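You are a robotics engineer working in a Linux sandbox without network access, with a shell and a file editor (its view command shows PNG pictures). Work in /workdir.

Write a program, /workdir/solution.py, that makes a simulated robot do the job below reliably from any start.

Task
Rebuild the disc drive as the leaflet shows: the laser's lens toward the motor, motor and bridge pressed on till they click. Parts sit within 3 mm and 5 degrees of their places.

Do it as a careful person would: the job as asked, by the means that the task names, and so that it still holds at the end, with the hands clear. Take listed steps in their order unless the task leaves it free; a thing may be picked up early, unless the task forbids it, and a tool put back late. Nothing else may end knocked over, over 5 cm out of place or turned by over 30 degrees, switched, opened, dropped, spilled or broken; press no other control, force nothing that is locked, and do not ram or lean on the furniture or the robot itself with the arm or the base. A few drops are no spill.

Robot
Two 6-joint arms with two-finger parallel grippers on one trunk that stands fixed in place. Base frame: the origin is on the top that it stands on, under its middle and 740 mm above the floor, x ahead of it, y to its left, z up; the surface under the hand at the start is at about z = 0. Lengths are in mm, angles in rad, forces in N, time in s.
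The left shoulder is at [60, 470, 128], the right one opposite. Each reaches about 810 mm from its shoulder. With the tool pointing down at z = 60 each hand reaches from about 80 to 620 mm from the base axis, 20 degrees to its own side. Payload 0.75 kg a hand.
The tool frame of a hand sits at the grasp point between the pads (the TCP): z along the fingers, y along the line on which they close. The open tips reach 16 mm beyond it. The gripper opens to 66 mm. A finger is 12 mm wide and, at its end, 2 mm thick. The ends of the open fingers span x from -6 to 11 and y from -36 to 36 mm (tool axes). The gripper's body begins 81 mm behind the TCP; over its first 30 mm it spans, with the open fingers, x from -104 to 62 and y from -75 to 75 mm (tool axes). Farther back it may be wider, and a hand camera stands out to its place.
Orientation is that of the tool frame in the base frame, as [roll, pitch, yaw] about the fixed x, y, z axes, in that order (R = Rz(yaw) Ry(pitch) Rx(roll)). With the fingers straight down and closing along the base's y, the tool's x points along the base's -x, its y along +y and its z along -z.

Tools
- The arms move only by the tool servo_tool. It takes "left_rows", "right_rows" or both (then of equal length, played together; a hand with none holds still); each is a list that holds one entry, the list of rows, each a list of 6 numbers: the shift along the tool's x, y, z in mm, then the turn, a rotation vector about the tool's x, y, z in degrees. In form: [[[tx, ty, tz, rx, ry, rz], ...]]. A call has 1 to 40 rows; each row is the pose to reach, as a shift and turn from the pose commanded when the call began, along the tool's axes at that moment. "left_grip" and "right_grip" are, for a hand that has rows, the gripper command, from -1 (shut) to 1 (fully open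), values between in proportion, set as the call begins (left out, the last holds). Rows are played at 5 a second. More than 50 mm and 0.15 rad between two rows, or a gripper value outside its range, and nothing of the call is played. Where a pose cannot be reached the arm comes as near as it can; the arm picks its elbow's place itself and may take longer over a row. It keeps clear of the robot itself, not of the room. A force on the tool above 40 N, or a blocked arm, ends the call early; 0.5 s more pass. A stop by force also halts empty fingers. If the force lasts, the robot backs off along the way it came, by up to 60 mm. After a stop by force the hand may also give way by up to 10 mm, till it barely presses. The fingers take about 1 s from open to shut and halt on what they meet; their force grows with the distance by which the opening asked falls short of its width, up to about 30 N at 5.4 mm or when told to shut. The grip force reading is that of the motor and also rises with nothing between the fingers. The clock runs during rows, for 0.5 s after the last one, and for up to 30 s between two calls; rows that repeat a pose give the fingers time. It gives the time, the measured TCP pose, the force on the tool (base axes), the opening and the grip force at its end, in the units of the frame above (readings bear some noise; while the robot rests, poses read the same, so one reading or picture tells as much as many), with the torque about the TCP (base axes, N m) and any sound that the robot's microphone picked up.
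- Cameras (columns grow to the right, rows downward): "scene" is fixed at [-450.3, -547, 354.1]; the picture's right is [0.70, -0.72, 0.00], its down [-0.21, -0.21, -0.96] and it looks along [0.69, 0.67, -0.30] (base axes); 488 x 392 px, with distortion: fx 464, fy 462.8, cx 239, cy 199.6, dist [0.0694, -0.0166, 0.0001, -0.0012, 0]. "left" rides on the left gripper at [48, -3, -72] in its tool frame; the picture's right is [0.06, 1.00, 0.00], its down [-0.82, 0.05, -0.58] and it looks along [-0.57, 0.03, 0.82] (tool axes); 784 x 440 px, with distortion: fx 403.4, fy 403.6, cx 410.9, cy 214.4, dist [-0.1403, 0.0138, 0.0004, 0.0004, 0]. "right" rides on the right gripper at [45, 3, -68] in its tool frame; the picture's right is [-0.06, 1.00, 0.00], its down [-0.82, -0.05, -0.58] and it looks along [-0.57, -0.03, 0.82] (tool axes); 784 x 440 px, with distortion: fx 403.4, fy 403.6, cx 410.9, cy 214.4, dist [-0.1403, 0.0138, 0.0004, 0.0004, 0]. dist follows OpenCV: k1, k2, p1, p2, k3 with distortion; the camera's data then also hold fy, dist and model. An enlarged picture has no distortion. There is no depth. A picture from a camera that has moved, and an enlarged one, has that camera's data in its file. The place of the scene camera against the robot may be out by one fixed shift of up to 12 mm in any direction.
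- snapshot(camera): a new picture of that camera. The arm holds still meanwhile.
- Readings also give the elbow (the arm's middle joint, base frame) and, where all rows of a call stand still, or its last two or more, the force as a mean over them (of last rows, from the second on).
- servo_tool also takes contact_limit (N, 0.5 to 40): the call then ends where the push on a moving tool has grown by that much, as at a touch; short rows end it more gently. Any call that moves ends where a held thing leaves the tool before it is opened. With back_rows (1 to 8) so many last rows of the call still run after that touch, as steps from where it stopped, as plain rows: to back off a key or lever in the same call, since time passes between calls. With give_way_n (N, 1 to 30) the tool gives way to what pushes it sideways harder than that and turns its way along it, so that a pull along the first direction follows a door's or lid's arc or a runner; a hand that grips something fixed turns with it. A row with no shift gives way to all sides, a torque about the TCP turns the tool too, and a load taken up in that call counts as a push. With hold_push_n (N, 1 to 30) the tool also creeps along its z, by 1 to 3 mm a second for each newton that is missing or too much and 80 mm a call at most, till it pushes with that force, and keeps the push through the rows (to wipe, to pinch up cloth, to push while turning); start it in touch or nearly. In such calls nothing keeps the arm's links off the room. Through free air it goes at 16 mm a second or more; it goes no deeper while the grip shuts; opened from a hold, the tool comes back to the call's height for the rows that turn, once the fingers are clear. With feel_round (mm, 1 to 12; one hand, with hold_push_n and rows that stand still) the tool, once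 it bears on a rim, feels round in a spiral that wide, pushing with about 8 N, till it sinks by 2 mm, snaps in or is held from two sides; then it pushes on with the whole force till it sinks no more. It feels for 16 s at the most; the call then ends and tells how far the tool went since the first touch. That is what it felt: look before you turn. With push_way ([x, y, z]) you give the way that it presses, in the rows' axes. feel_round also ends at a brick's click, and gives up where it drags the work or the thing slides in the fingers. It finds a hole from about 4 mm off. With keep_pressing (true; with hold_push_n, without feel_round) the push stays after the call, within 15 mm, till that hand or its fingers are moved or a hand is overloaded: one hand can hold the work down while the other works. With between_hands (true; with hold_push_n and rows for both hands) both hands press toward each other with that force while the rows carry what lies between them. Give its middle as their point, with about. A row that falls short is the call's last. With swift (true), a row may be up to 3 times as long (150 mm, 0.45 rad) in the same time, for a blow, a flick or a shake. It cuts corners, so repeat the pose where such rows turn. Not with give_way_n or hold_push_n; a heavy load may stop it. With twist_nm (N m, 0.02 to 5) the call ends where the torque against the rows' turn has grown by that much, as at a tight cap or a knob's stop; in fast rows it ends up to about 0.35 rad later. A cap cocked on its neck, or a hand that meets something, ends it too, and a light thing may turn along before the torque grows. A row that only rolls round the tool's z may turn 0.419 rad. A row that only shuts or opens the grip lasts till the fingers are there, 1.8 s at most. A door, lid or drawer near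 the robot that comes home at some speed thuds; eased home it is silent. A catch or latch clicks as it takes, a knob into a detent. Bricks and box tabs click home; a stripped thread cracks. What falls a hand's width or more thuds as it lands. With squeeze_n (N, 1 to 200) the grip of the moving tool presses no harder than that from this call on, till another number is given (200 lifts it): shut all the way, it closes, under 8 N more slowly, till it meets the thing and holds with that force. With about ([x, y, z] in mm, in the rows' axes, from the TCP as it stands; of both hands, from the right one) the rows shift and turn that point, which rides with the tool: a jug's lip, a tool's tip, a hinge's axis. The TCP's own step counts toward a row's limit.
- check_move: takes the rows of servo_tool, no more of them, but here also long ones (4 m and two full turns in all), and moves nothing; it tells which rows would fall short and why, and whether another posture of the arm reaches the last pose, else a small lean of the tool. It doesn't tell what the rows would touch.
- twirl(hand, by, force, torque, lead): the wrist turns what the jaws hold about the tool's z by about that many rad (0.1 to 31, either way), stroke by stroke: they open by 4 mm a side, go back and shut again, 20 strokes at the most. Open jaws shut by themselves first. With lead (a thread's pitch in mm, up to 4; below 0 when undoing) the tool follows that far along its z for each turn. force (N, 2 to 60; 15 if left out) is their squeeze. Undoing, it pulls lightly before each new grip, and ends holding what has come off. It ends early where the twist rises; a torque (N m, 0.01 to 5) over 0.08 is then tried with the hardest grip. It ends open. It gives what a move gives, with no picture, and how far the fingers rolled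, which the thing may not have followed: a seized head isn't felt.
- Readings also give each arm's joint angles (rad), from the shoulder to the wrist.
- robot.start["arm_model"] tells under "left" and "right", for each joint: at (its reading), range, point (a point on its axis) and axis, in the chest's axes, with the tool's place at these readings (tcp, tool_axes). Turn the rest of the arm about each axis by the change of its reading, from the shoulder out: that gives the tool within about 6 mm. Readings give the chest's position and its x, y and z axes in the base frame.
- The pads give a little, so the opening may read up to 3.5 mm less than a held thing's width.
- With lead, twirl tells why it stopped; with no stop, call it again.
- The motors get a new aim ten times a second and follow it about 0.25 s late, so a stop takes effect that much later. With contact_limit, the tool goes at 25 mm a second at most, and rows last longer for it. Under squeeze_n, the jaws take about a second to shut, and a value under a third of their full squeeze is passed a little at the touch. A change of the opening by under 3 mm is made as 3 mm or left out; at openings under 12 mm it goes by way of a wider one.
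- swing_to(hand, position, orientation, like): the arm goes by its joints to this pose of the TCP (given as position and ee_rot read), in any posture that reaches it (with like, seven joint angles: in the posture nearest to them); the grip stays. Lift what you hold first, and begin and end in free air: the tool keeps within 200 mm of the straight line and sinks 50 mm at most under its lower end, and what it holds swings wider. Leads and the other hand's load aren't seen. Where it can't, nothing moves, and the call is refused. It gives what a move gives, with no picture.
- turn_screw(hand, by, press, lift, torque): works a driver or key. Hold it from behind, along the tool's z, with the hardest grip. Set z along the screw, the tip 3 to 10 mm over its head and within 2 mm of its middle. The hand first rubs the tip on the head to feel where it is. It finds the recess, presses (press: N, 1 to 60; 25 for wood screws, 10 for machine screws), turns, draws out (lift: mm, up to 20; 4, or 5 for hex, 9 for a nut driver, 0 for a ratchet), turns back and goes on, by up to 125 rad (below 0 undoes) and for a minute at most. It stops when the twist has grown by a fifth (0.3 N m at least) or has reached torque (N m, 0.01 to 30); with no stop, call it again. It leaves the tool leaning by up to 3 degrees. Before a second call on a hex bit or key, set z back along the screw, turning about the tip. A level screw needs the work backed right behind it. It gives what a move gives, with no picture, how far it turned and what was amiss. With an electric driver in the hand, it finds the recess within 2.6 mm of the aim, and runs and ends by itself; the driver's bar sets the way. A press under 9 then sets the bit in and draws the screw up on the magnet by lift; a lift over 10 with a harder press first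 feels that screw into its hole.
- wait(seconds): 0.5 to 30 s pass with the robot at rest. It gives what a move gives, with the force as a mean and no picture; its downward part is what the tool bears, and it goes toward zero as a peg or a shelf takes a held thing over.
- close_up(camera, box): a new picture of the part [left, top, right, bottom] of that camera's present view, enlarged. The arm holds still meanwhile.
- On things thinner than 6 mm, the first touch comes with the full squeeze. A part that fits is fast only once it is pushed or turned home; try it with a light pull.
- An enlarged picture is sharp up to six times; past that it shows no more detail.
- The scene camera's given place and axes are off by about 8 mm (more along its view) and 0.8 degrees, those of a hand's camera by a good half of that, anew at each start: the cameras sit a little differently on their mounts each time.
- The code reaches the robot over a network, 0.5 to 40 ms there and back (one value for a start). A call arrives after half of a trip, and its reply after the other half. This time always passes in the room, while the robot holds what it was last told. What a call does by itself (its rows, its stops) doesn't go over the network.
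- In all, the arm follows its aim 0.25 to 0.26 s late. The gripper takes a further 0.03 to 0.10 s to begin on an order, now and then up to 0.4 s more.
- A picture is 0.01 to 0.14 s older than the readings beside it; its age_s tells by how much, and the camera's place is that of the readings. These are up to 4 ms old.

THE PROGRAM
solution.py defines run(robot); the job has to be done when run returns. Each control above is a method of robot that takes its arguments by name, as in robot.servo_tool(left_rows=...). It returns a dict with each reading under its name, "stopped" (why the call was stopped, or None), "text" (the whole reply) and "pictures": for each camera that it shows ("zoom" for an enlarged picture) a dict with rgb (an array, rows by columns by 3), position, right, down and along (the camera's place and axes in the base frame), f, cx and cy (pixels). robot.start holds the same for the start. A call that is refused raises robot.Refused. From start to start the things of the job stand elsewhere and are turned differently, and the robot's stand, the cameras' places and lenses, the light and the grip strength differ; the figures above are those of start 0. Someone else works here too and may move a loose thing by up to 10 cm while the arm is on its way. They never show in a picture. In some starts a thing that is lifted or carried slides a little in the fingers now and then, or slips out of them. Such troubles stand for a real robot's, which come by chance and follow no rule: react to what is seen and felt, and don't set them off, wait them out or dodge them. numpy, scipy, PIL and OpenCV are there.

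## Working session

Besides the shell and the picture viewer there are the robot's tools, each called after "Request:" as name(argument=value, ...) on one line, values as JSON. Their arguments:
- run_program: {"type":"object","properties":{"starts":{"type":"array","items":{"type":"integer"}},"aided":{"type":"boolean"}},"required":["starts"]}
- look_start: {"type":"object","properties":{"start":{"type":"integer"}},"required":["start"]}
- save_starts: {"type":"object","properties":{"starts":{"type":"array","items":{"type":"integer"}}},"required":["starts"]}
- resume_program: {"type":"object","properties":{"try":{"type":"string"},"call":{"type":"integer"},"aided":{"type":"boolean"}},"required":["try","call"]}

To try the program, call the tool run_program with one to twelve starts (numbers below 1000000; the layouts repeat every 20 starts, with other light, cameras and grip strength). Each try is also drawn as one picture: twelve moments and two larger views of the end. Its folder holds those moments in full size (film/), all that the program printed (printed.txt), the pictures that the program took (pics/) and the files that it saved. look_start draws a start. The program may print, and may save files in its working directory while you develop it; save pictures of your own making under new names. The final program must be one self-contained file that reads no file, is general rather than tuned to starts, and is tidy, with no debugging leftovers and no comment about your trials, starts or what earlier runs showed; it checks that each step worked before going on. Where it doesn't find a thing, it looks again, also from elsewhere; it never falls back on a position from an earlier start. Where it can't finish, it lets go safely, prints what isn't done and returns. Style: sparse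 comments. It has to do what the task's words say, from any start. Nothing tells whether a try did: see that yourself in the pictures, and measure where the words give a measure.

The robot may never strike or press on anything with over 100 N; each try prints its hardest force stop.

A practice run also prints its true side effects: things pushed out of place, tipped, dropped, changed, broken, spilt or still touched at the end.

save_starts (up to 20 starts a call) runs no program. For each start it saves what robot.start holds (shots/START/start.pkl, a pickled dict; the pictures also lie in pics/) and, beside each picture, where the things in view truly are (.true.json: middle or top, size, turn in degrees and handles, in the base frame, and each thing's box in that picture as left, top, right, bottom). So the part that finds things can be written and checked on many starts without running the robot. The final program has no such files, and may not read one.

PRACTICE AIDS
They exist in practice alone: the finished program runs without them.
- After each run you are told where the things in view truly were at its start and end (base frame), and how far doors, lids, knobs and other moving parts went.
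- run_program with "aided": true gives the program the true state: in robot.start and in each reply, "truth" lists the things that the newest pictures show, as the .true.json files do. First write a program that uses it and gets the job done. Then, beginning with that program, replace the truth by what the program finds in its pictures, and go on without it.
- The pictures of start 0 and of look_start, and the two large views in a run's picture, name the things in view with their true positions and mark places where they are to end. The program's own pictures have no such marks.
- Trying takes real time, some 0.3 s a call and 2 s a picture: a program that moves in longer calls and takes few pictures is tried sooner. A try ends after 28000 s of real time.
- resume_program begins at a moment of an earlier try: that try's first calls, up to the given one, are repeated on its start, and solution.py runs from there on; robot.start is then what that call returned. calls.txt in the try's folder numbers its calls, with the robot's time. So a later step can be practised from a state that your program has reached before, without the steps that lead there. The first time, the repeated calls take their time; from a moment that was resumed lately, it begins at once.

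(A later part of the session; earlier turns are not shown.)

```bash
cd /workdir && cat src/f_plan.py
```

```text
from e_world import *

# ---------------------------------------------------------------- planning

LEANS = (0, 10, -10, 17, -17, 24, -24, 31, -31, 38, -38)
ROOMY = 7.0
ELBOW_LIMIT = 520.0
PARKS = {"left": (330, 340, 230), "right": (230, -400, 250)}
CORNERS = np.array([(x, y, z) for x0, x1, y1, z in ((25, 80, 27, -56), (-104, 62, 75, -81)) for x in (x0, x1) for y in (-y1, y1)], float)


def column(middle, radius, bottom, top):
    a, z = np.meshgrid(np.arange(0, 2 * np.pi, 9 / radius), np.arange(top, bottom - 1, -16))
    return np.c_[middle[0] + radius * np.cos(a.ravel()), middle[1] + radius * np.sin(a.ravel()), z.ravel()]


def thinned(P, cell=2.5):
    return P[np.unique(np.floor(P / cell) @ [1e6, 1e3, 1], return_index=True)[1]]


def box_planes(kind, G):
    """The box round a part that lies at G, as half spaces."""
    normals = np.vstack([G[:3, :3].T, -G[:3, :3].T])
    return np.c_[normals, (apply(G, kind.shape.cloud) @ normals.T).max(0)]


def depth_in(solids, P):
    """About how far the nearest point is outside the convex solids."""
    if not len(P):
        return 99.0
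    return float((np.tensordot(P, solids[..., :3], (1, 2)) - solids[..., 3]).max(2).min())


def grip_pose(yaw, lean, tip):
    """The tool's pose in the frame of the part that it holds."""
    R = downward(yaw, lean)
    return pose(R, tip * UP - R @ TIP)


def spanned(kind, grip, width):
    """The width that the fingers close on, which may be a rim's; 0 if they would only just catch that rim."""
    P = apply(inv(grip), kind.shape.cloud)
    outside = np.max([P[:, 2] - 16, P[:, 0] + 0.2 * P[:, 2] - 10.9, 0.365 * P[:, 2] - P[:, 0] - 7.9], axis=0)
    least, most = (2 * np.abs(P[outside < margin, 1]).max(initial=width / 2) for margin in (-3, 1))
    return width if most < width + 3 else least * (most < least + 3)


def backed(T, distance):
    return T @ pose(p=(0, 0, -distance))


class Plan:
    """A way to carry a part: the tool's pose at the pick, the part's pose once the fingers have shut, and its pose at the other end."""

    def __init__(self, cost, hand=None, width=0, pick=None, held=None, goal=None):
        self.cost, self.hand, self.width, self.pick, self.held, self.goal = cost, hand, width, pick, held, goal


class Space:
    """The room that a hand has, with one thing left out."""

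    def __init__(self, world, hand, without=None):
        self.world, self.hand, self.without = world, hand, without
        base = hand.from_base()
        self.shoulder = apply(base, hand.shoulder)
        self.mast = apply(base, np.zeros(3))
        idle = apply(base, PARKS["right" if hand.side == "left" else "left"])
        clouds = [BENCH.cloud[BENCH.cloud[:, 2] > 9], world.leaflet(), column(self.mast, 60, 0, 420), column(self.shoulder, 50, 80, 220),
                  column(self.shoulder, 110, 0, 80), column(idle, 90, idle[2] + 60, idle[2] + 250)]
        self.cloud = thinned(np.vstack(clouds + [t.cloud() for t in world.others(without)]))

    def clearance(self, T, opening, stroke=0.0, load=None, cloud=None):
        """Millimetres between the hand, with its load, and anything else."""
        cloud = self.cloud if cloud is None else cloud
        P = (cloud - T[:3, 3]) @ T[:3, :3]
        P = P[(np.abs(P - [-10, 0, -50]) < [130, 110, 130]).all(1)]
        solids = hand_solids(opening, stroke)
        folded = np.c_[P[:, 0], np.abs(P[:, 1]), P[:, 2]]
        near = (np.abs(P[:, :2]) < [60, 80]).all(1)
        room = min(depth_in(solids[:2], folded[near]), depth_in(solids[2:], folded[P[:, 2] < -30]) - 4, apply(T, CORNERS)[:, 2].min() - 12)
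        return room if load is None else min(room, depth_in(load[None], P))

    def footing(self, T, opening, stroke):
        """The height of the fingertips over what is under them."""
        tips = apply(T, [(x, s * (opening / 2 + y), 16) for x in (-4.5, 10.2) for s in SIDES for y in (4.2, -stroke)])
        return (tips[:, 2] - self.world.ground(tips, self.without)).min()

    def cramped(self, q):
        """Whether the forearm is at the mast, or the elbow at the wall on the left."""
        elbow, wrist, _ = self.hand.links(q + self.hand.offsets(q, self.hand.x))
        return np.hypot(*np.linspace(elbow, wrist, 5)[:, :2].T).min() < 115 or apply(self.hand.from_base(), elbow)[1] > ELBOW_LIMIT

    def strain(self, T):
        """How awkward a pose is for the arm; infinite if it is out of reach or the arm has no room."""
        q = self.hand.posture(T)
        if q is None or self.cramped(q) or any((np.abs(q - barred) < width).all() for barred, width in self.hand.barred):
            return np.inf
        margin = np.minimum(q - LOWEST, HIGHEST - q)
        return 12 * np.maximum(0.2 - margin, 0).sum() + 6 * max(1.1 - q[2], 0) + 0.3 * abs(q[5])

    def cost(self, T, opening, stroke, headroom):
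        """Grows as a pose gets tight or awkward."""
        strain = self.strain(T)
        if np.isfinite(strain):
            strain = max(strain, self.strain(raised(T, headroom)) - 1)
        if not np.isfinite(strain):
            return np.inf
        room = self.clearance(T, opening, stroke)
        footing = self.footing(T, opening, stroke)
        return strain + max(ROOMY - room, 0) + 6 * max(1 - room, 0) + 2 * max(2 - footing, 0) + 6 * max(-footing, 0)

    def admits(self, T):
        """Close to the shoulder the room is hard to foresee, so the robot is asked."""
        inward = (self.shoulder - T[:3, 3]) * [1, 1, 0]
        if np.linalg.norm(inward) > 240:
            return True
        q = self.hand.posture(pose(T[:3, :3], T[:3, 3] + 4 * unit(inward) - 2 * UP))
        if q is None or not self.hand.gets_to(q):
            self.hand.bar(T, 0.08)
            return False
        return True

    def ascent(self, E, height):
        """Stops that take the fingertips from E up to that height: straight up as far as the arm reaches, then drawing in or out."""
        rise = max(height + 16 - E[2, 3], 0)
        top, inward = raised(E, rise), unit((self.shoulder - E[:3, 3]) * [1, 1, 0])
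        if rise == 0 or self.hand.posture(top) is not None:
            return [top]
        lower = [raised(E, z) for z in np.arange(rise - 10, 0, -10)]
        drawn = [pose(top[:3, :3], top[:3, 3] + d * inward) for d in (25, -25, 50, -50, 80, -80, 120)]
        lower, drawn = ([S for S in stops if self.hand.posture(S) is not None][:1] for stops in (lower, drawn))
        return (lower or [E]) + drawn

    def way(self, T, opening, load=None, pace=35.0):
        """Joint places that lead to T: straight up, across at the lowest safe height, and straight down."""
        hand, here = self.hand, self.hand.tool()
        far = np.linalg.norm((T - here)[:2, 3])
        hub = self.shoulder + 330 * unit(-self.shoulder * [1, 1, 0] + [100, 0, 0])
        hub = pose(downward(np.degrees(np.arctan2(*(hub - self.shoulder)[1::-1]))), hub)
        plain = [(h, []) for h in (0, 50, 70, 90, 115, 150)] + [(h, [hub]) for h in (110, 160, 210)]
        detours = [(h, [pose(p=120 * spin(a)[0]) @ end]) for h in (55, 85) for end in (T, here) for a in range(0, 360, 45)]
        best, most = None, -4.0
        for k, (height, vias) in enumerate(plain + detours):
            if k >= len(plain) and most > 1:
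                break
            if height == 0 and far > 25 and min(here[2, 3], T[2, 3]) < 62:
                continue
            middle = [raised(via, height + 16 - via[2, 3]) for via in vias]
            postures = [hand.posture(S) for S in self.ascent(here, height) + middle + self.ascent(T, height)[::-1] + [T]]
            if any(q is None for q in postures[1:]):
                continue
            stops = [hand.read if q is None else hand.forward(q) for q in postures]
            across = hand.route(stops[1:-1], 20.0, start=stops[0])
            if any(((q < LOWEST - 0.04) | (q > HIGHEST + 0.04)).any() or self.cramped(q) for q in across[4:]):
                continue
            room = min(self.clearance(hand.model(q, hand.x) @ inv(hand.mount), opening, 0, load) for q in across)
            if room > most:
                path = hand.route(stops, np.minimum(pace, [18.0] + [pace] * (len(stops) - 2) + [18.0]))
                if hand.allows(path):
                    best, most = path, room
            if most > (14 if far > 25 else 1):
                break
        if best is None:
            hand.bar(T)
            raise NoWay("there is no free way")
        return best


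def grips(kind):
    """(yaw in the part's frame, width) of each way to close on a part."""
    if kind.round:
        return [(yaw, kind.grips[0][1]) for yaw in range(0, 360, 15)]
    return [(way + turn, width) for way, width in kind.grips for turn in (90, 270)]


def styles(kind, leans, makeshift):
    """(cost, lean, fingertip height, skew, shift along the part), the plainest first. A skewed grip rights the part as it shuts."""
    tips = list(zip((0, 0.7, 4), kind.tips))[:2 + makeshift]
    shifts = (0, 14, -14, 26, -26) if kind.large and makeshift else (0,)
    skews = (0, 12, -12, 24, -24) if makeshift else (0, 12, -12)
    return sorted((0.09 * abs(lean) + extra + 4 * bool(skew) + 0.15 * abs(skew) + 0.15 * abs(shift), lean, tip, skew, shift)
                  for lean in leans for extra, tip in tips for skew in skews for shift in shifts)


def open_for(width):
    return min(width + 14, 66)


def loosened(width):
    return min(width + 7, 64)


def plan_carry(world, hands, thing, goals, active, styles, keep=None, stay=0.0):
    """The cheapest way to carry a thing to one of the goals. goals(grip in the part's frame) gives (extra cost, pose) pairs.
    keep is a tool pose that the hand in use is already near, and stay what it costs to leave it."""
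    kind, best = thing.kind, Plan(np.inf)
    own = thinned(thing.cloud())
    frames = [thing.T] + [upended(kind, thing.T)] * int(kind is DAMPER and tilt(thing.T) > 55)
    for hand in sorted(hands, key=lambda h: h is not active):
        space = Space(world, hand, thing)
        for base, lean, tip, skew, shift in styles:
            base += (1.0 + stay) * (hand is not active) + 2.0 * hand.faults
            if base >= best.cost:
                break
            picks, rolled = [], pose(rot([np.radians(skew), 0, 0]), TIP) @ pose(p=-TIP)
            for frame in frames:
                for yaw, width in grips(kind):
                    grip = pose(p=shift * spin(yaw)[:, 0]) @ grip_pose(yaw, lean, tip + 5 * np.sin(np.radians(abs(lean))))
                    T = frame @ grip @ rolled
                    cost = base + 12 * abs(T[2, 1]) * (0.3 if skew else 1)
                    if keep is not None and hand is active:
                        cost += stay * min(np.linalg.norm(gap(T, keep) * [0.01, 0.01, 0, 1, 1, 1]) * 4, 1)
                    if cost >= best.cost or T[2, 2] > -0.7 or hand.posture(backed(T, 45)) is None:
                        continue
                    width = spanned(kind, grip, width) if abs(lean) > 45 else width
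                    opening = open_for(width)
                    cost += space.cost(T, opening, (opening - width) / 2, 40)
                    if width and cost < best.cost and space.clearance(T, opening, cloud=own) > 0.5:
                        picks.append((cost, width, grip, T))
            picks = (pick for pick in sorted(picks, key=lambda p: p[0]) if pick[0] < best.cost and space.admits(pick[-1]))
            for cost, width, grip, T in islice(picks, 1 if kind.round and tilt(thing.T) < 10 else 6):
                for extra, goal in goals(grip):
                    if cost + extra < best.cost:
                        place = goal @ grip
                        total = cost + extra + space.cost(place, loosened(width), 4, 45) + 0.25 * np.linalg.norm(gap(place, T)[3:])
                        if total < best.cost:
                            best = Plan(total, hand, width, T, T @ inv(grip), goal)
    return best


def seat_goals(seat):
    turns = range(0, 360, 15) if seat.kind.round else [0]
    return lambda grip: [(0.0, seat.T @ pose(spin(a))) for a in turns]


def resting_goals(world, thing):
    """Free places on the board, with the part as near upright as the grip allows."""
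    kind = thing.kind
    x, y = np.meshgrid(np.arange(-110.0, 111, 20), np.arange(-310.0, 311, 20))
    spots = np.c_[x.ravel(), y.ravel()]
    taken = np.vstack([BENCH.cloud[BENCH.cloud[:, 2] > 9]] + [t.cloud() for t in world.others(thing)])[::4, :2]
    room = np.linalg.norm(spots[:, None] - taken, axis=2).min(1) - kind.shape.radius
    room[in_chassis(spots)] = -99
    worth = np.minimum(room, 45) - 0.08 * np.linalg.norm(spots - [-20, np.copysign(200, thing.T[1, 3])], axis=1)
    spots = spots[np.argsort(-worth)[:2]]

    def goals(grip):
        found = []
        for lean in (0, 20, -20, 34, -34):
            for yaw in range(0, 360, 30):
                R = downward(yaw, lean) @ grip[:3, :3].T
                slope = tilt(pose(R))
                rights = slope < 33 or slope < tilt(thing.T) - 45
                if rights or abs(slope - tilt(thing.T)) < 15:
                    cost, low = 0.06 * abs(lean) + (0.1 * slope if rights else 25), (kind.shape.cloud @ R[2]).min()
                    found += [(cost + 0.4 * k, pose(R, np.r_[spot - (R @ kind.shape.centre)[:2], 8 - low])) for k, spot in enumerate(spots)]
        return sorted(found, key=lambda pair: pair[0])[:48]
    return goals


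class Survey:
    """Chooses views that show what has not been seen yet, nearest to a place first."""

    def __init__(self, world, focus, spread):
        x, y = np.meshgrid(np.arange(*AREA[:2], 25.0), np.arange(*AREA[2:], 25.0))
        self.world, self.P = world, np.c_[x.ravel(), y.ravel(), np.full(x.size, 12.0)]
        behind = (self.P[:, 0] > LEAFLET_FOOT) & (np.abs(self.P[:, 1]) < 130)
        self.worth = ~behind / (1 + (np.linalg.norm(self.P[:, :2] - focus[:2], axis=1) / spread) ** 4)

    def shown(self, picture, camera):
        C = apply(inv(camera), self.P)
        ray = self.P - camera[:3, 3]
        far = np.linalg.norm(ray, axis=1)
        return picture.shows(C, 22) * np.clip((480 - far) / 100, 0, 1) * np.clip((-ray[:, 2] / far - 0.5) / 0.2, 0, 1)

    def saw(self, view):
        self.worth *= 1 - 0.9 * self.shown(view.picture, view.camera)

    def next_view(self, hands, active):
        best = (0.0, None, None)
        chosen = np.argsort(-self.worth)[:120]
        targets = thinned(self.P[chosen], 70)
        for hand in hands:
            space, views = Space(self.world, hand), []
            for target in targets:
                outward = np.degrees(np.arctan2(*(target - space.shoulder)[1::-1]))
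                for turn in (0, 50, -50, 100, -100, 160):
                    for lean in (-14, 8):
                        T = hand.viewpoint(target, downward(outward + turn, lean), 270, 14)
                        gain = self.worth @ self.shown(hand.open_picture, T @ hand.mount)
                        views.append((gain * (1.0 if hand is active else 0.6) * (1 - abs(turn) / 900), T))
            for gain, T in sorted(views, key=lambda pair: -pair[0]):
                if gain <= best[0]:
                    break
                if space.strain(T) < 4 and space.clearance(T, 66) > 25:
                    best = (gain, hand, T)
        return best
```

```bash
cd /workdir && cat src/g_job.py
```

```text
from f_plan import *

# ---------------------------------------------------------------- the job

NUDGES = [(0, 0), (0, 0), (0, 0), (-1.3, 0), (0, -1.3), (1.3, 0), (0, 1.3)]
HARDEST_PRESS = 35.0


class Load:
    """A part in the fingers, at G in the tool frame."""

    def __init__(self, thing, G, width):
        self.thing, self.kind, self.G, self.width = thing, thing.kind, G, width
        self.origin, self.score, self.attitude = thing.T, 0.65, G[:3, :3]


def misplacement(kind, T, goal):
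    """How far a part is from its goal: sideways, upward (mm), and its turn (degrees)."""
    x = gap(T, goal)
    return np.hypot(*x[:2]), x[2], tilt(T) if kind.round else np.degrees(np.linalg.norm(x[3:]))


class Job:
    def __init__(self, robot):
        self.hands = [Hand(robot, side) for side in ("left", "right")]
        self.world = World()
        self.seats = leaflet_steps()
        self.hand, self.load = None, None
        self.survey = Survey(self.world, np.array([-40.0, -90.0]), 300)

    # ---- moving and looking

    def park(self, hand):
        x, y, z = PARKS[hand.side]
        T = pose(downward(np.degrees(np.arctan2(y - hand.shoulder[1], x - hand.shoulder[0]))), (x, y, z))
        if hand.sightings:
            hand.follow(Space(self.world, hand).way(hand.model(hand.joints(T), hand.x) @ inv(hand.mount), hand.opening))
        else:
            hand.glide([T])

    def use(self, hand):
        if self.hand not in (None, hand):
            self.park(self.hand)
        self.hand = hand

    def travel(self, T, opening=None):
        hand, load = self.hand, self.load
        if opening and opening < hand.opening - 3:
            hand.grip(opening, 2)
        space = Space(self.world, hand, load and load.thing)
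        path = space.way(T, hand.opening, load and box_planes(load.kind, load.G), 28.0 if load else 38.0)
        if load: inject(self, path)  #dev
        if not hand.follow(path):
            note("stopped", hand.stopped)  #dev
            self.check_load()
            hand.glide([raised(hand.read, 25)])
            raise Trouble("the arm was stopped on its way")
        self.check_load()
        if opening and opening > hand.opening + 3:
            hand.grip(opening, 2)

    def check_load(self):
        if self.load and self.hand.opening < self.load.width - 6.5:
            raise Dropped("the %s left the fingers" % self.load.kind.name)

    def look(self):
        load = self.load
        return self.hand.look(self.world.others(load and load.thing), load and (load.kind, load.G))

    def scan(self, T, inside=False):
        self.travel(T, 66)
        view = self.look()
        self.world.review(view)
        self.world.notice(view, inside)
        self.survey.saw(view)

    def calibrate(self, hand):
        """Finds the chassis, then views it from other sides to learn how this arm's readings are off."""
        self.use(hand)
        inward = -60.0 if hand.side == "left" else 60.0
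        for shift in ((0, 0), (60, 0), (-60, 0), (0, 60), (0, -60)):
            hand.glide([hand.reading(hand.viewpoint(np.array([*shift, 10.0]), downward(inward, 8), 330, 18))])
            view = self.look()
            if view.anchored:
                break
        else:
            raise Trouble("the chassis was not found")
        self.world.trim_leaflet(view)
        for turn, lean, distance in ((-55, 5, 260), (70, 8, 230)):
            target = np.array([0, -inward, 10])
            views = [hand.viewpoint(target, downward(inward + np.sign(inward) * k * turn, lean), distance) for k in (1, 0.6, 0.3)]
            space = Space(self.world, hand)
            for T in views:
                if np.isfinite(space.strain(T)) and space.clearance(T, 66) > 30:
                    self.scan(T)
                    break

    def search(self, wanted, views, inside=False, hands=None):
        """Looks at what has not been seen yet until wanted() holds."""
        for _ in range(views):
            if wanted():
                break
            gain, hand, T = self.survey.next_view(hands or self.hands, self.hand)
            note("search", round(gain, 1), hand and hand.side, hand and T[:3, 3].round(), [k.name for k in self.world.missing()])  #dev
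            if hand is None:
                break
            self.use(hand)
            try:
                self.scan(T, inside)
            except Trouble:
                hand.bar(T)

    def loose(self, kind):
        return [t for t in self.world.things if t.kind is kind and not t.seat]

    def lose(self, thing, spread):
        """The thing is somewhere round where it was."""
        if thing in self.world.things:
            self.world.things.remove(thing)
        self.survey = Survey(self.world, thing.middle(), spread)
        self.world.hints[thing.kind] = np.r_[thing.middle()[:2], 22]

    def find(self, kind):
        self.search(lambda: any(t.quality > 0.45 for t in self.loose(kind)), 12, inside=True)
        if not self.loose(kind):
            self.survey, self.world.duds = Survey(self.world, np.zeros(3), 250), []
            raise Gone("no %s was found" % kind.name)
        return min(self.loose(kind), key=lambda t: (t.quality < 0.5, t.failures, tilt(t.T) > 15, np.linalg.norm(t.middle())))

    # ---- taking

    def plan(self, thing, seat, keep=None, stay=0.0):
        """A plan to the seat if there is a fair one, else to a free place on the board."""
        def cheapest(goals, leans, makeshift):
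            return plan_carry(self.world, self.hands, thing, goals, self.hand, styles(thing.kind, leans, makeshift), keep, stay)
        plan = cheapest(seat_goals(seat), LEANS, False) if tilt(thing.T) < 55 else Plan(np.inf)
        if plan.cost > 15:
            leans = (0, 20, -20, 35, -35, 50, -50, 58, -58) + ((80, -80, 110, -110, 145, -145, 180) if tilt(thing.T) > 60 else ())
            other = cheapest(resting_goals(self.world, thing), leans, True)
            if other.cost + 8 < plan.cost:
                plan, seat = other, None
        if plan.hand is None:
            raise Trouble("the %s can't be reached" % thing.kind.name)
        plan.seat = seat
        note("plan", plan.hand.side, "cost %.1f" % plan.cost, "seat" if seat else "rest", "tool", plan.pick[:3, 3].round(), plan.pick[:3, 2].round(2), plan.pick[:3, 0].round(2))  #dev
        return plan

    def inspect(self, thing, reach):
        """A close look at a loose thing; False if it is not there."""
        view, world = self.look(), self.world
        seen = world.recognise(view, thing.kind, thing.middle(), reach, thing)
        if seen.quality < 0.6:
            seen = better(seen, world.judge(view, thing.kind, thing.T, belief(4, 5), world.hiders(view, thing), thorough=True))
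        seen = world.settled(view, seen, thing)
        note("inspect", thing.kind.name, describe(seen), "moved", (seen.middle() - thing.middle()).round(1))  #dev
        if seen.quality > 0.36 or (seen.edges > 0.66 and seen.colours > 0.08):
            thing.T, thing.quality = seen.T, max(seen.quality, 0.51)
            world.review(view, thing)
            return True
        world.duds.append((thing.kind, thing.middle()))
        self.lose(thing, 110)
        world.notice(view)
        self.survey.saw(view)
        return False

    def approach(self, thing, seat):
        """Brings a hand over the thing, with a plan that rests on a close look."""
        plan = self.plan(thing, seat)
        for k in range(8):
            self.use(plan.hand)
            over = backed(plan.pick, 45)
            try:
                self.travel(over, open_for(plan.width))
            except NoWay:
                self.hand.bar(plan.pick, 0.2)
                plan = self.plan(thing, seat)
                continue
            if not self.inspect(thing, 35 if thing.kind.large else 20):
                raise Gone("the %s is not where it was seen" % thing.kind.name)
            width, plan = plan.width, self.plan(thing, seat, plan.pick, 2.0 + k * k)
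            x = gap(backed(plan.pick, 45), over)
            if plan.hand is self.hand and plan.width == width and np.linalg.norm(x[:3]) < 14 and np.linalg.norm(x[3:]) < 0.15:
                if self.hand.allows([self.hand.posture(plan.pick)]):
                    return plan
                self.hand.bar(plan.pick)
                plan = self.plan(thing, seat)
        raise Trouble("the %s could not be approached" % thing.kind.name)

    def take(self, thing, plan):
        hand, kind = self.hand, thing.kind
        hand.glide([hand.reading(backed(plan.pick, d)) for d in (28, 16)], 10.0)
        hand.glide([hand.reading(plan.pick)], 4.0, learn=False, contact_limit=14)
        for corrections in range(3):
            miss = gap(hand.tool(), plan.pick)[:3]
            note("take miss", miss.round(1), hand.stopped, hand.force)  #dev
            if corrections == 2 or hand.stopped or (miss[2] < 1.5 and np.hypot(*miss[:2]) < 1.5):
                break
            hand.carry_on(np.r_[-miss, 0, 0, 0], 4.0)
        if hand.force[2] > 9:
            hand.bear(-1.0, TIP)
        if miss[2] < 4:
            G = inv(hand.tool()) @ plan.held
            hand.grip(0, 8, squeeze_n=kind.squeeze)
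            note("gripped", hand.opening, hand.grip_force)  #dev
            if plan.width - 6 < hand.opening < plan.width + 3:
                G[1, 3] -= apply(G, kind.shape.centre)[1]
                self.load = Load(thing, G, plan.width)
                hand.glide([hand.reading(raised(hand.tool(), 14))], 6.0)
                return self.check_load()
            hand.grip(open_for(plan.width), squeeze_n=200)
        hand.glide([backed(hand.read, 30)], 10.0)
        raise Trouble("the fingers missed the %s" % kind.name)

    # ---- putting

    def sight_load(self, view):
        """Finds the part in the fingers, where it may have slid or swung, and gives its pose on the bench."""
        hand, load, kind = self.hand, self.load, self.load.kind
        shape, to_camera = kind.shape, inv(hand.mount)
        prior = turned(belief([2.5, 0.7, 2.5], [1.5, 4, 6 if kind.round else 1.5]), to_camera)
        depths = (0,) if kind.round else kind.depths
        fit = fittest(locate(view.picture, shape, G, prior, 16, (), 2, depths) for G in kind.phases(to_camera @ load.G))
        if fit.score < load.score - 0.1:
            swings = [pose(about_y(np.radians(a)), TIP + [0, 0, sunk]) @ pose(p=-TIP) for sunk in (0, 5) for a in (
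                range(-24, 25, 6) if kind.large else range(-96, 97, 12))]
            other = fittest(locate(view.picture, shape, to_camera @ swing @ load.G, prior / 2, 30, (), 1) for swing in swings)
            other = fittest(locate(view.picture, shape, G, prior, 6, (), 1, depths) for G in kind.phases(other.T))
            fit = other if other.merit > fit.merit + 0.05 else fit
        still = fittest(refine(view.picture, shape, G, G, belief(0.3, 0.5), (), (3, 1.8)) for G in kind.phases(to_camera @ load.G))
        if still.score > fit.score - 0.01:
            fit = still
        elif fit.score > 0.35:
            # A slight tilt is hard to see, so the part is taken to have kept its attitude if that fits about as well.
            R = to_camera[:3, :3] @ load.attitude
            kept = pose(onto(fit.T[:3, 2], R[:, 2]) @ fit.T[:3, :3] if kind.round else R, fit.T[:3, 3])
            kept = refine(view.picture, shape, fit.T, kept, belief(2.5, 0.8), (), (3, 1.8))
            if kept.score > fit.score - 0.03:
                fit = kept
            else:
                load.attitude = (hand.mount @ fit.T)[:3, :3]
        note("in hand", load.kind.name, "score %.2f m %.2f n %d" % (fit.score, fit.merit, fit.count), "change", (gap(hand.mount @ fit.T, load.G) * [1, 1, 1, 57, 57, 57]).round(1), "open", hand.opening, view.anchored)  #dev
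        NOTES.append(("hand", len(LOG) - 1, load.kind.name, fit.T, view.camera, fit.score, hand.mount, hand.opening))  #dev
        if fit.score > 0.35:
            load.G = hand.mount @ fit.T
        load.score = max(fit.score, 0.5)
        return hand.tool() @ load.G

    def sight_seat(self, view, seat):
        """Where the seat is in this view: the part that carries it has some play."""
        if seat.base:
            base, guess = seat.base, view.back @ seat.base.T
            hiders = self.world.hiders(view, base.part) + [(self.load.kind.shape, inv(self.hand.mount) @ self.load.G, 1.0)]
            fit = refine(view.picture, base.kind.shape, guess, guess, turned(belief([0.8, 0.8, 0.4], 0.4), view.back), hiders, (7, 4, 2.5, 1.8))
            note("base", round(fit.score, 2), fit.count, (gap(view.camera @ fit.T, base.T) * [1, 1, 1, 57, 57, 57]).round(1))  #dev
            if fit.score > 0.5 and fit.count > 50:
                return view.camera @ fit.T @ inv(base.T) @ seat.T
        return seat.T

    def aim(self, goal, height):
        """The tool pose that holds the load so high over the goal; a round part keeps its turn and a slight tilt."""
        load = self.load
        if load.kind.round:
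            M = self.hand.tool() @ load.G
            righting = unit(np.cross(M[:3, 2], UP)) * np.radians(max(tilt(M) - 1.5, 0))
            goal = pose(rot(righting) @ M[:3, :3], goal[:3, 3])
        return raised(goal, height) @ inv(load.G)

    def line_up(self, seat, height, nudge, tightness):
        """Brings the load straight over its seat; tightness is what the plan took the pose at the seat to cost."""
        hand, kind = self.hand, seat.kind
        space, blind, bumps = Space(self.world, hand, self.load.thing), 0, 0
        for k in range(6):
            view = self.look()
            blind = 0 if view.anchored else blind + 1
            if blind == 3 or bumps == 2:
                raise Trouble("the %s could not be lined up" % kind.name)
            M = self.sight_load(view)
            goal = pose(p=(*nudge, 0)) @ self.sight_seat(view, seat)
            aside, up, turn = misplacement(kind, M, goal)
            note("line up", (M[:3, 3] - goal[:3, 3]).round(1), "turn %.1f" % turn)  #dev
            if tilt(M) > 30 or space.cost(self.aim(goal, 0), loosened(self.load.width), 4, 45) > tightness + 15:
                raise Trouble("the %s has shifted in the fingers" % kind.name)
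            slack = 1 + 0.2 * k
            if aside < 0.7 * slack and abs(up - height) < 3 and turn < (0.6 if kind.large else 3.0) * slack and k and not blind:
                break
            if not hand.land(hand.reading(self.aim(goal, height))):
                note("bump", hand.stopped, hand.force)  #dev
                bumps += 1
                hand.glide([raised(hand.read, 8)], 5.0)
            self.check_load()

    def lower(self, seat, height):
        """Goes straight down with the load; True if it has then sunk into its seat about so far."""
        hand = self.hand
        drop = (hand.tool() @ self.load.G)[2, 3] - seat.T[2, 3] - height
        if drop > 0:
            hand.carry_on(gap(hand.reading(raised(hand.tool(), -drop)), hand.read), 2.5, contact_limit=18)
        elif height > 0:
            return True
        self.check_load()
        M = self.sight_load(self.look())
        aside, up, turn = misplacement(seat.kind, M, seat.T)
        note("lowered to", height, (M[:3, 3] - seat.T[:3, 3]).round(1), "turn %.1f" % turn, "force", hand.force, hand.stopped and hand.stopped[:20])  #dev
        return aside < 2.8 and up < max(height + 4, 3.5 if seat.clicks else 0)

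    def clicked(self):
        return bool(self.hand.sounds) and self.hand.sounds[-1] != "pop"

    def press(self):
        """Presses down harder and harder until it clicks."""
        hand = self.hand
        middle, top, force = self.load.G[:3, 3], hand.tool()[2, 3], 3.0
        while not self.clicked() and hand.force[2] < HARDEST_PRESS and force < 60 and hand.tool()[2, 3] > top - 7 and not hand.stopped:
            force += np.clip((HARDEST_PRESS - hand.force[2]) / 3, 2, 4)
            hand.bear(force, middle)
            note("press", round(force), round(hand.tool()[2, 3] - top, 1), hand.force, hand.stopped)  #dev
        return self.clicked()

    def insert(self, seat, tightness):
        hand, unclicked = self.hand, 0
        hand.sounds = []
        for k, nudge in enumerate(NUDGES):
            self.line_up(seat, seat.depth + 3.5, nudge, tightness)
            if k:
                hand.feel(min(seat.kind.squeeze, 7), 2.5)
                self.check_load()
            if (seat.depth < 10 or self.lower(seat, seat.depth - 8)) and self.lower(seat, -1.5):
                hand.stopped = None
                if not seat.clicks or self.press():
                    return
                unclicked += 1
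            hand.glide([hand.reading(raised(hand.tool(), seat.T[2, 3] + seat.depth + 8 - (hand.tool() @ self.load.G)[2, 3]))], 5.0)
            self.check_load()
            if unclicked == 2:
                raise Trouble("the %s would not click" % seat.kind.name)
        raise Trouble("the %s would not go in" % seat.kind.name)

    def release(self):
        hand, load = self.hand, self.load
        hand.bear(0.0, TIP)
        load.thing.T, space = hand.tool() @ load.G, Space(self.world, hand, load.thing)
        hand.grip(max(open_for(load.width), loosened(load.width), key=lambda w: min(space.clearance(hand.tool(), w), 3)), 4, squeeze_n=200)
        self.load = None
        clear = raised(hand.tool(), 24)
        hand.glide([hand.reading(clear), hand.reading(backed(clear, 20))], np.array([8.0, 14.0]))

    def put_down(self, goal):
        """Sets the load down on a free place."""
        hand, load = self.hand, self.load
        cloud = load.kind.shape.cloud
        floor = apply(goal, cloud)[:, 2].min()
        self.travel(raised(goal, 16) @ inv(load.G))
        lowest = apply(self.sight_load(self.look()), cloud)[:, 2].min()
        hand.glide([hand.reading(raised(hand.tool(), floor + 0.5 - lowest))], 4.0, learn=False, contact_limit=14)
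        self.release()
        self.inspect(load.thing, 25)

    def sits(self, view, seat, thing):
        seen = self.world.judge(view, seat.kind, seat.T, belief([2, 2, 1.5], [1.5, 1.5, 4]), self.world.hiders(view, thing), thorough=True)
        aside, up, turn = misplacement(seat.kind, seen.T, seat.T)
        note("verify", seat.kind.name, describe(seen), "off", (seen.T[:3, 3] - seat.T[:3, 3]).round(1))  #dev
        NOTES.append(("seat", len(LOG) - 1, seat.kind.name, view.back @ seen.T, view.camera, seen.quality, self.hand.mount, self.hand.opening))  #dev
        return seen.edges > 0.5 and seen.colours > 0.05 and aside < 2.5 and up < 2.5 and turn < (4 if seat.kind.large else 8)

    def fit(self, seat):
        thing = self.find(seat.kind)
        thing.failures += 1
        plan = self.approach(thing, seat)
        self.take(thing, plan)
        if not plan.seat:
            thing.failures -= 1
            return self.put_down(plan.goal)
        place = plan.goal @ inv(self.load.G)
        self.travel(raised(place, seat.depth + 12))
        self.insert(seat, min(Space(self.world, self.hand, thing).cost(place, loosened(plan.width), 4, 45), 30))
        self.release()
        if not self.sits(self.look(), seat, thing) or (seat.clicks and not self.clicked()):
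            self.inspect(thing, 20)
            raise Trouble("the %s does not sit right" % seat.kind.name)
        thing.T, thing.seat, seat.part = seat.T, seat, thing

    def rid(self):
        """Sets the load down where it came from or on another free place."""
        hand, load = self.hand, self.load
        space, grip = Space(self.world, hand, load.thing), inv(load.G)
        goals = resting_goals(self.world, load.thing)(grip)
        if not in_chassis(load.origin[:3, 3]) and tilt(hand.tool() @ load.G) < 30 and tilt(load.origin) < 3:
            goals.append((-2.0, load.origin))
        costs = np.array([extra + space.cost(goal @ grip, loosened(load.width), 4, 45) for extra, goal in goals])
        for k in np.argsort(costs)[:4]:
            try:
                if self.load and np.isfinite(costs[k]):
                    self.put_down(goals[k][1])
            except Dropped:
                return
            except Trouble as trouble:
                print("trouble:", trouble)

    def recover(self, trouble):
        """Leaves the hand empty and in free air."""
        print("trouble:", trouble)
        hand, load = self.hand, self.load
        if not isinstance(trouble, Gone):
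            hand.faults += 1
        if load and not isinstance(trouble, Dropped):
            self.rid()
        if self.load:
            load.thing.T = hand.tool() @ load.G
            self.load = None
            self.lose(load.thing, 130)
            hand.grip(loosened(load.width), 3, squeeze_n=200)
            hand.glide([raised(hand.read, 30)], 10.0)

    def prepare(self):
        left, right = self.hands
        self.park(right)
        self.calibrate(left)
        self.search(lambda: not {DECK, BRIDGE, CLAMP} & set(self.world.missing(0.42)), 2, hands=[left])
        self.calibrate(right)
        self.search(lambda: not self.world.missing(0.42), 7)
        for t in self.world.things: note("known", t.kind.name, describe(t))  #dev

    def notice_pops(self):
        """A pop tells that the part last pressed on has come off again."""
        pressed = [seat for seat in self.seats if seat.clicks and seat.part]
        for hand in self.hands:
            if pressed and hand.sounds[-1:] == ["pop"]:
                pressed[-1].part.seat, pressed[-1].part = None, None
            hand.sounds = []

    def assemble(self):
        tries = {seat: 0 for seat in self.seats}
        while True:
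            seat = next((seat for seat in self.seats if not seat.part), None)
            if seat is None or tries[seat] == 10:
                return
            if not tries[seat]: checkpoint(self, seat)  #dev
            if sum(tries.values()) - sum(t > 0 for t in tries.values()) > 12: return  #dev
            for hand in self.hands:
                hand.faults *= tries[seat] > 0
            tries[seat] += 1
            try:
                self.fit(seat)
            except Trouble as trouble:
                self.recover(trouble)
            self.notice_pops()

    def finish(self):
        """Takes the hand clear and tells what is not done."""
        try:
            self.use(None)
        except Trouble:
            self.hand.glide([raised(self.hand.read, 40)])
        undone = [seat.kind.name for seat in self.seats if not seat.part]
        print("not fitted: " + ", ".join(undone) if undone else "the drive is rebuilt")


def run(robot):
    job = Job(robot)
    if RESUME: job = restored(robot)  #dev
    try:
        if RESUME: job.prepare = lambda: None  #dev
        job.prepare()
        job.assemble()
    except Trouble as trouble:
        print("trouble:", trouble)
    job.finish()
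```

```bash
cd /workdir && ls dev runs shots 2>/dev/null | head -150; cat dev/logged.py; cat dev/nv.py; cat dev/rp.py; cat dev/p.sh; cat dev/cm.py
```

```text
dev:
base.py
build.py
bundle.py
ch_fit.pkl
ch_init.pkl
cm.py
cmds.py
collect.py
data.py
deckv.pkl
e1.py
e2.py
ed.py
fing3.pkl
fit_deck.py
kin.py
lagfit.py
las.pkl
logged.py
mk_x.py
mont.py
nv.py
old
p.sh
parts.pkl
refit.py
replay.py
rp.py
self.pkl
st.py
stiff.py
survey.py
t1.py
t2.py
t3.py
t4.py
t_arm.py
t_arm2.py
t_base.py
t_br.py
t_bv.py
t_c.py
t_chk.py
t_deck.py
t_deck2.py
t_fall.py
t_fall2.py
t_fall3.py
t_fall4.py
t_first.py
t_g1.py
t_g2.py
t_g3.py
t_h1.py
t_hop.py
t_i.py
t_ins.py
t_las.py
t_las2.py
t_ov.py
t_p1.py
t_plan.py
t_s1.py
t_see.py
t_see2.py
t_self.py
t_self2.py
t_self3.py
t_self4.py
t_seq.py
t_stats.py
t_v.py
trace.py
v1.pkl
views.pkl
views_old.pkl
x_feel.py

runs:
002_start1
003_start3
004_start3
005_start3
006_start3
006_start8
007_start21
008_start1
008_start4
009_start1
009_start4
010_start1
010_start4
010_start8
011_start4
012_start4
013_start1
013_start6
014_start102
014_start105
014_start107
014_start110
015_start100
015_start103
015_start104
015_start106
015_start108
015_start109
015_start111
015_start112
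015_start113
015_start114
015_start115
015_start127
016_start113
017_start101
017_start116
017_start117
017_start118
017_start119
017_start135
018_start101
018_start116
018_start117
018_start118
018_start119
018_start120
018_start123
018_start124
018_start130
018_start132
018_start133
018_start135
019_start140
019_start142
019_start145
019_start147
019_start148
019_start149
019_start150
019_start153
019_start154
019_start156
019_start157
019_start158

shots:
0
1
10


import pickle as _pickle, time as _time, traceback as _tb
class _Logged:
    def __init__(s,robot):
        s._r=robot; s.start=robot.start; s.Refused=robot.Refused; s._log=[('start',{},s._slim(robot.start))]; s._n=0
    def _slim(s,r):
        d={k:v for k,v in r.items() if k!='pictures'}
        d['pictures']={c:{k:v for k,v in p.items() if k!='rgb'} for c,p in r.get('pictures',{}).items()}
        return d
    def __getattr__(s,name):
        def f(**kw):
            r=getattr(s._r,name)(**kw); s._log.append((name,kw,s._slim(r))); return r
        return f
NOTES=[]
RESUME=None
import io as _io, zlib as _zlib, base64 as _b64
def _t():
    return [r['time_s'] for _,_,r in LOG if 'time_s' in r][-1]
def checkpoint(job,seat):
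    jot(len(LOG)-1,'=====',seat.kind.name,'t',_t())
    class P(_pickle.Pickler):
        def persistent_id(s,o):
            if isinstance(o,_Logged): return 'robot'
            if isinstance(o,Kind): return 'kind:'+o.name
            if isinstance(o,Picture): return 'picture:'+[h.side for h in job.hands if h.open_picture is o][0]
            if isinstance(o,type) and globals().get(o.__name__) is o: return 'class:'+o.__name__
    pics={h.side:{k:v for k,v in vars(h.open_picture).items() if k not in('rgb','tone','slopes')} for h in job.hands}
    f=_io.BytesIO(); _pickle.dump((len(LOG)-1,pics),f); P(f,2).dump(job)
    open('state_%d.bin'%(len(LOG)-1),'wb').write(_zlib.compress(f.getvalue()))
def restored(robot):
    f=_io.BytesIO(_zlib.decompress(_b64.b85decode(RESUME))); n,pics=_pickle.load(f)
    class U(_pickle.Unpickler):
        def persistent_load(s,i):
            if i=='robot': return robot
            a,b=i.split(':')
            if a=='kind': return [k for k in KINDS if k.name==b][0]
            if a=='class': return globals()[b]
            p=Picture.__new__(Picture); vars(p).update(pics[b]); return p
    job=U(f).load(); LOG[:0]=[('pad',{},{'time_s':0,'pictures':{}})]*n
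    for old,new in zip(job.seats,leaflet_steps()):
        for k,v in vars(new).items():
            if k!='part': setattr(old,k,v)
    return job
_print=print
def jot(*w):
    with open('notes.txt','a') as f: _print(*w,file=f)
def print(*w):
    jot(*w); _print(len(LOG)-1,*w)
DROPS=3
_rng=None
def inject(job,path):
    global _rng,DROPS
    if _rng is None: _rng=np.random.default_rng(int(abs(sum(LOG[-1][2].get('right_position',[1]))+sum(job.hand.x)*1000)*1000))
    if DROPS and len(path)>10 and _rng.random()<DROP_P.get(job.load.kind.name,0.3):
        hand=job.hand; DROPS-=1
        xy=np.array([hand.model(q,hand.x)@inv(hand.mount) for q in path])[:,:2,3]
        w=np.where((np.abs(xy)<[95,105]).all(1),1.0,0.25); w[-3:]=0; w[:2]=0
        k=_rng.choice(len(path),p=w/w.sum())
        hand.follow(path[:k-1]); hand.follow(path[k-1:k+2],learn=False,**{hand.side+'_grip':min(1.0,(job.load.width+6)/33-1)}); hand.grip(0,5)
        print('INJECTED drop of',job.load.kind.name,hand.tool()[:3,3].round())
        job.check_load()
DROP_P={'damper':0.12,'deck':0.5,'bridge':0.5}
_run=run
def run(robot):
    robot=_Logged(robot); t0=_time.time(); c0=_time.process_time()
    global LOG; LOG=robot._log
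    try: _run(robot)
    except Exception: print(_tb.format_exc()[-1500:])
    finally:
        _pickle.dump(robot._log,open('log.pkl','wb')); _pickle.dump(NOTES,open('notes.pkl','wb'))
        print('calls',len(robot._log),'pics',sum(n in('snapshot','close_up') for n,_,_ in robot._log),'real',round(_time.time()-t0),'cpu',round(_time.process_time()-c0),'began',round(t0)%100000)
"""views rebuilt from a run's notes"""
import sys; sys.path[:0]=['/workdir/src','/workdir/dev']
from rp import *
import re
np.set_printoptions(precision=2,suppress=True,linewidth=170)
KN={k.name:k for k in KINDS}
_F={}
def fake(run):
    if run not in _F:
        F=Fake(run); F.H={h:Hand(F,h) for h in('left','right')}; F.V={n[1]:n for n in F.N if n[0]=='view'}; _F[run]=F
    return _F[run]
def noted(run,call):
    F=fake(run); _,_,side,camera,mount,opening,cast,anchored,hd,things=F.V[call]
    h=F.H[side]; h.mount,h.opening=mount,opening; F.n=call
    p=Picture(F.snapshot(side)['pictures'][side]); p.covered=h._cover(p); p.cast=cast
    v=View(p,camera,camera@inv(mount)); v.anchored,v.height_doubt=anchored,hd; v.mount=mount
    W=World(); W.leaflet_ys=np.arange(-210.,211,15); seats=leaflet_steps()
    for name,T,seated,q in things:
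        t=Thing(KN[name],T,q); t.seat=seats[0] if seated else None; W.things.append(t)
    return v,W
def inspects(run):
    d=glob.glob(f'/workdir/runs/{run}*')[0]; out=[]
    for l in open(d+'/notes.txt'):
        m=re.match(r'(\d+) inspect ([a-z ]+) \[([^\]]*)\] yaw (\S+) tilt (\S+) q (\S+)',l)
        if m: out.append((int(m[1]),KN[m[2]],np.array(m[3].split(),float),float(m[5]),float(m[6])))
    return out
def drawn(v,things,margin=30,s=3,label=''):
    q=v.picture; uv=np.vstack([q.project(apply(v.back,t.cloud())) for t in things]); a=np.maximum(uv.min(0)-margin,0).astype(int); b=(uv.max(0)+margin).astype(int)
    im=cv2.resize((255*(q.rgb[a[1]:b[1],a[0]:b[0],::-1]/255.)**0.8).astype(np.uint8),None,fx=s,fy=s,interpolation=cv2.INTER_CUBIC)
    for t,c in zip(things,[(0,255,255),(255,255,0),(255,0,255)]):
        for p in Outline(q,t.kind.shape,v.back@t.T).drawn(v.back@t.T)[0]: cv2.circle(im,tuple(np.int32((p-a+0.5)*s)),1,c,-1)
    cv2.putText(im,label,(5,20),0,0.6,(255,255,255),2); return im
quiet()
"""replays the Hands of a job run; gives views by call number"""
from bundle import *
import pickle,glob,time
from g_job import *
import d_hand,e_world,os
def quiet():
    d_hand.note=lambda *a:None; e_world.note=d_hand.note
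def views(run):
    """views as saved by the run itself"""
    log,P=load(run); d=glob.glob(f'/workdir/runs/{run}*')[0]; N=pickle.load(open(d+'/notes.pkl','rb'))
    return log,{p['call']:p for p in P.values()},N
class Fake:
    def __init__(s,run):
        s.log,s.P,s.N=views(run); s.start=dict(s.log[0][2]); d=glob.glob(f'/workdir/runs/{run}*')[0]
        s.start['pictures']={c:{**p,'rgb':cv2.imread(f'{d}/pics/000_{c}.png')[:,:,::-1].copy()} for c,p in s.start['pictures'].items()}
    def snapshot(s,camera):
        p=s.P[s.n]; return {'pictures':{camera:{**p,'rgb':cv2.imread(p['file'])[:,:,::-1].copy()}}}
def replay(run,calls,side=None):
    F=Fake(run); H={h:Hand(F,h) for h in('left','right')}; out={}
    for n in sorted(F.P):
        if n>max(calls): break
        h=H[F.P[n]['hand']]
        if side and h.side!=side: continue
        if n in calls or len(h.sightings)<6:
            F.n=n; h.take(F.P[n]['read']); v=h.look(); v.mount=h.mount; v.opening=h.opening
            if n in calls: out[n]=v
    return out,F
#!/bin/sh
# p.sh RUN from to : the notes of a run between two calls
d=$(ls -d /workdir/runs/$1* | head -1); f=$d/notes.txt; [ -f $f ] || f=$d/printed.txt
grep -v " bench \| spot \| fingers " $f | awk -v a=${2:-0} -v b=${3:-9999} '{ if ($1+0>0) n=$1+0; if (n>=a && n<=b) print }' | sed 's/  */ /g; s/\[ /[/g' | cut -c1-${4:-150}
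"""cm.py RUN cols scale [x0,y0,x1,y1] calls... : pictures by call number"""
import sys; sys.path.insert(0,'/workdir/dev')
from data import *
from mont import mont
run,cols,scale=sys.argv[1],int(sys.argv[2]),float(sys.argv[3]); a=sys.argv[4:]
box=list(map(int,a.pop(0).split(','))) if ',' in a[0] else [0,0,784,440]
log,P=load(run); C={p['call']:p for p in P.values()}; ims=[]
for n in a:
    im=cv2.imread(C[int(n)]['file'])[box[1]:box[3],box[0]:box[2]]
    im=cv2.resize((255*(im/255.)**0.8).astype(np.uint8),None,fx=scale,fy=scale,interpolation=cv2.INTER_CUBIC if scale>1 else cv2.INTER_AREA)
    cv2.putText(im,n,(5,20),0,0.6,(0,255,255),2); ims.append(im)
mont(ims,cols,'/workdir/view/a.png')
```

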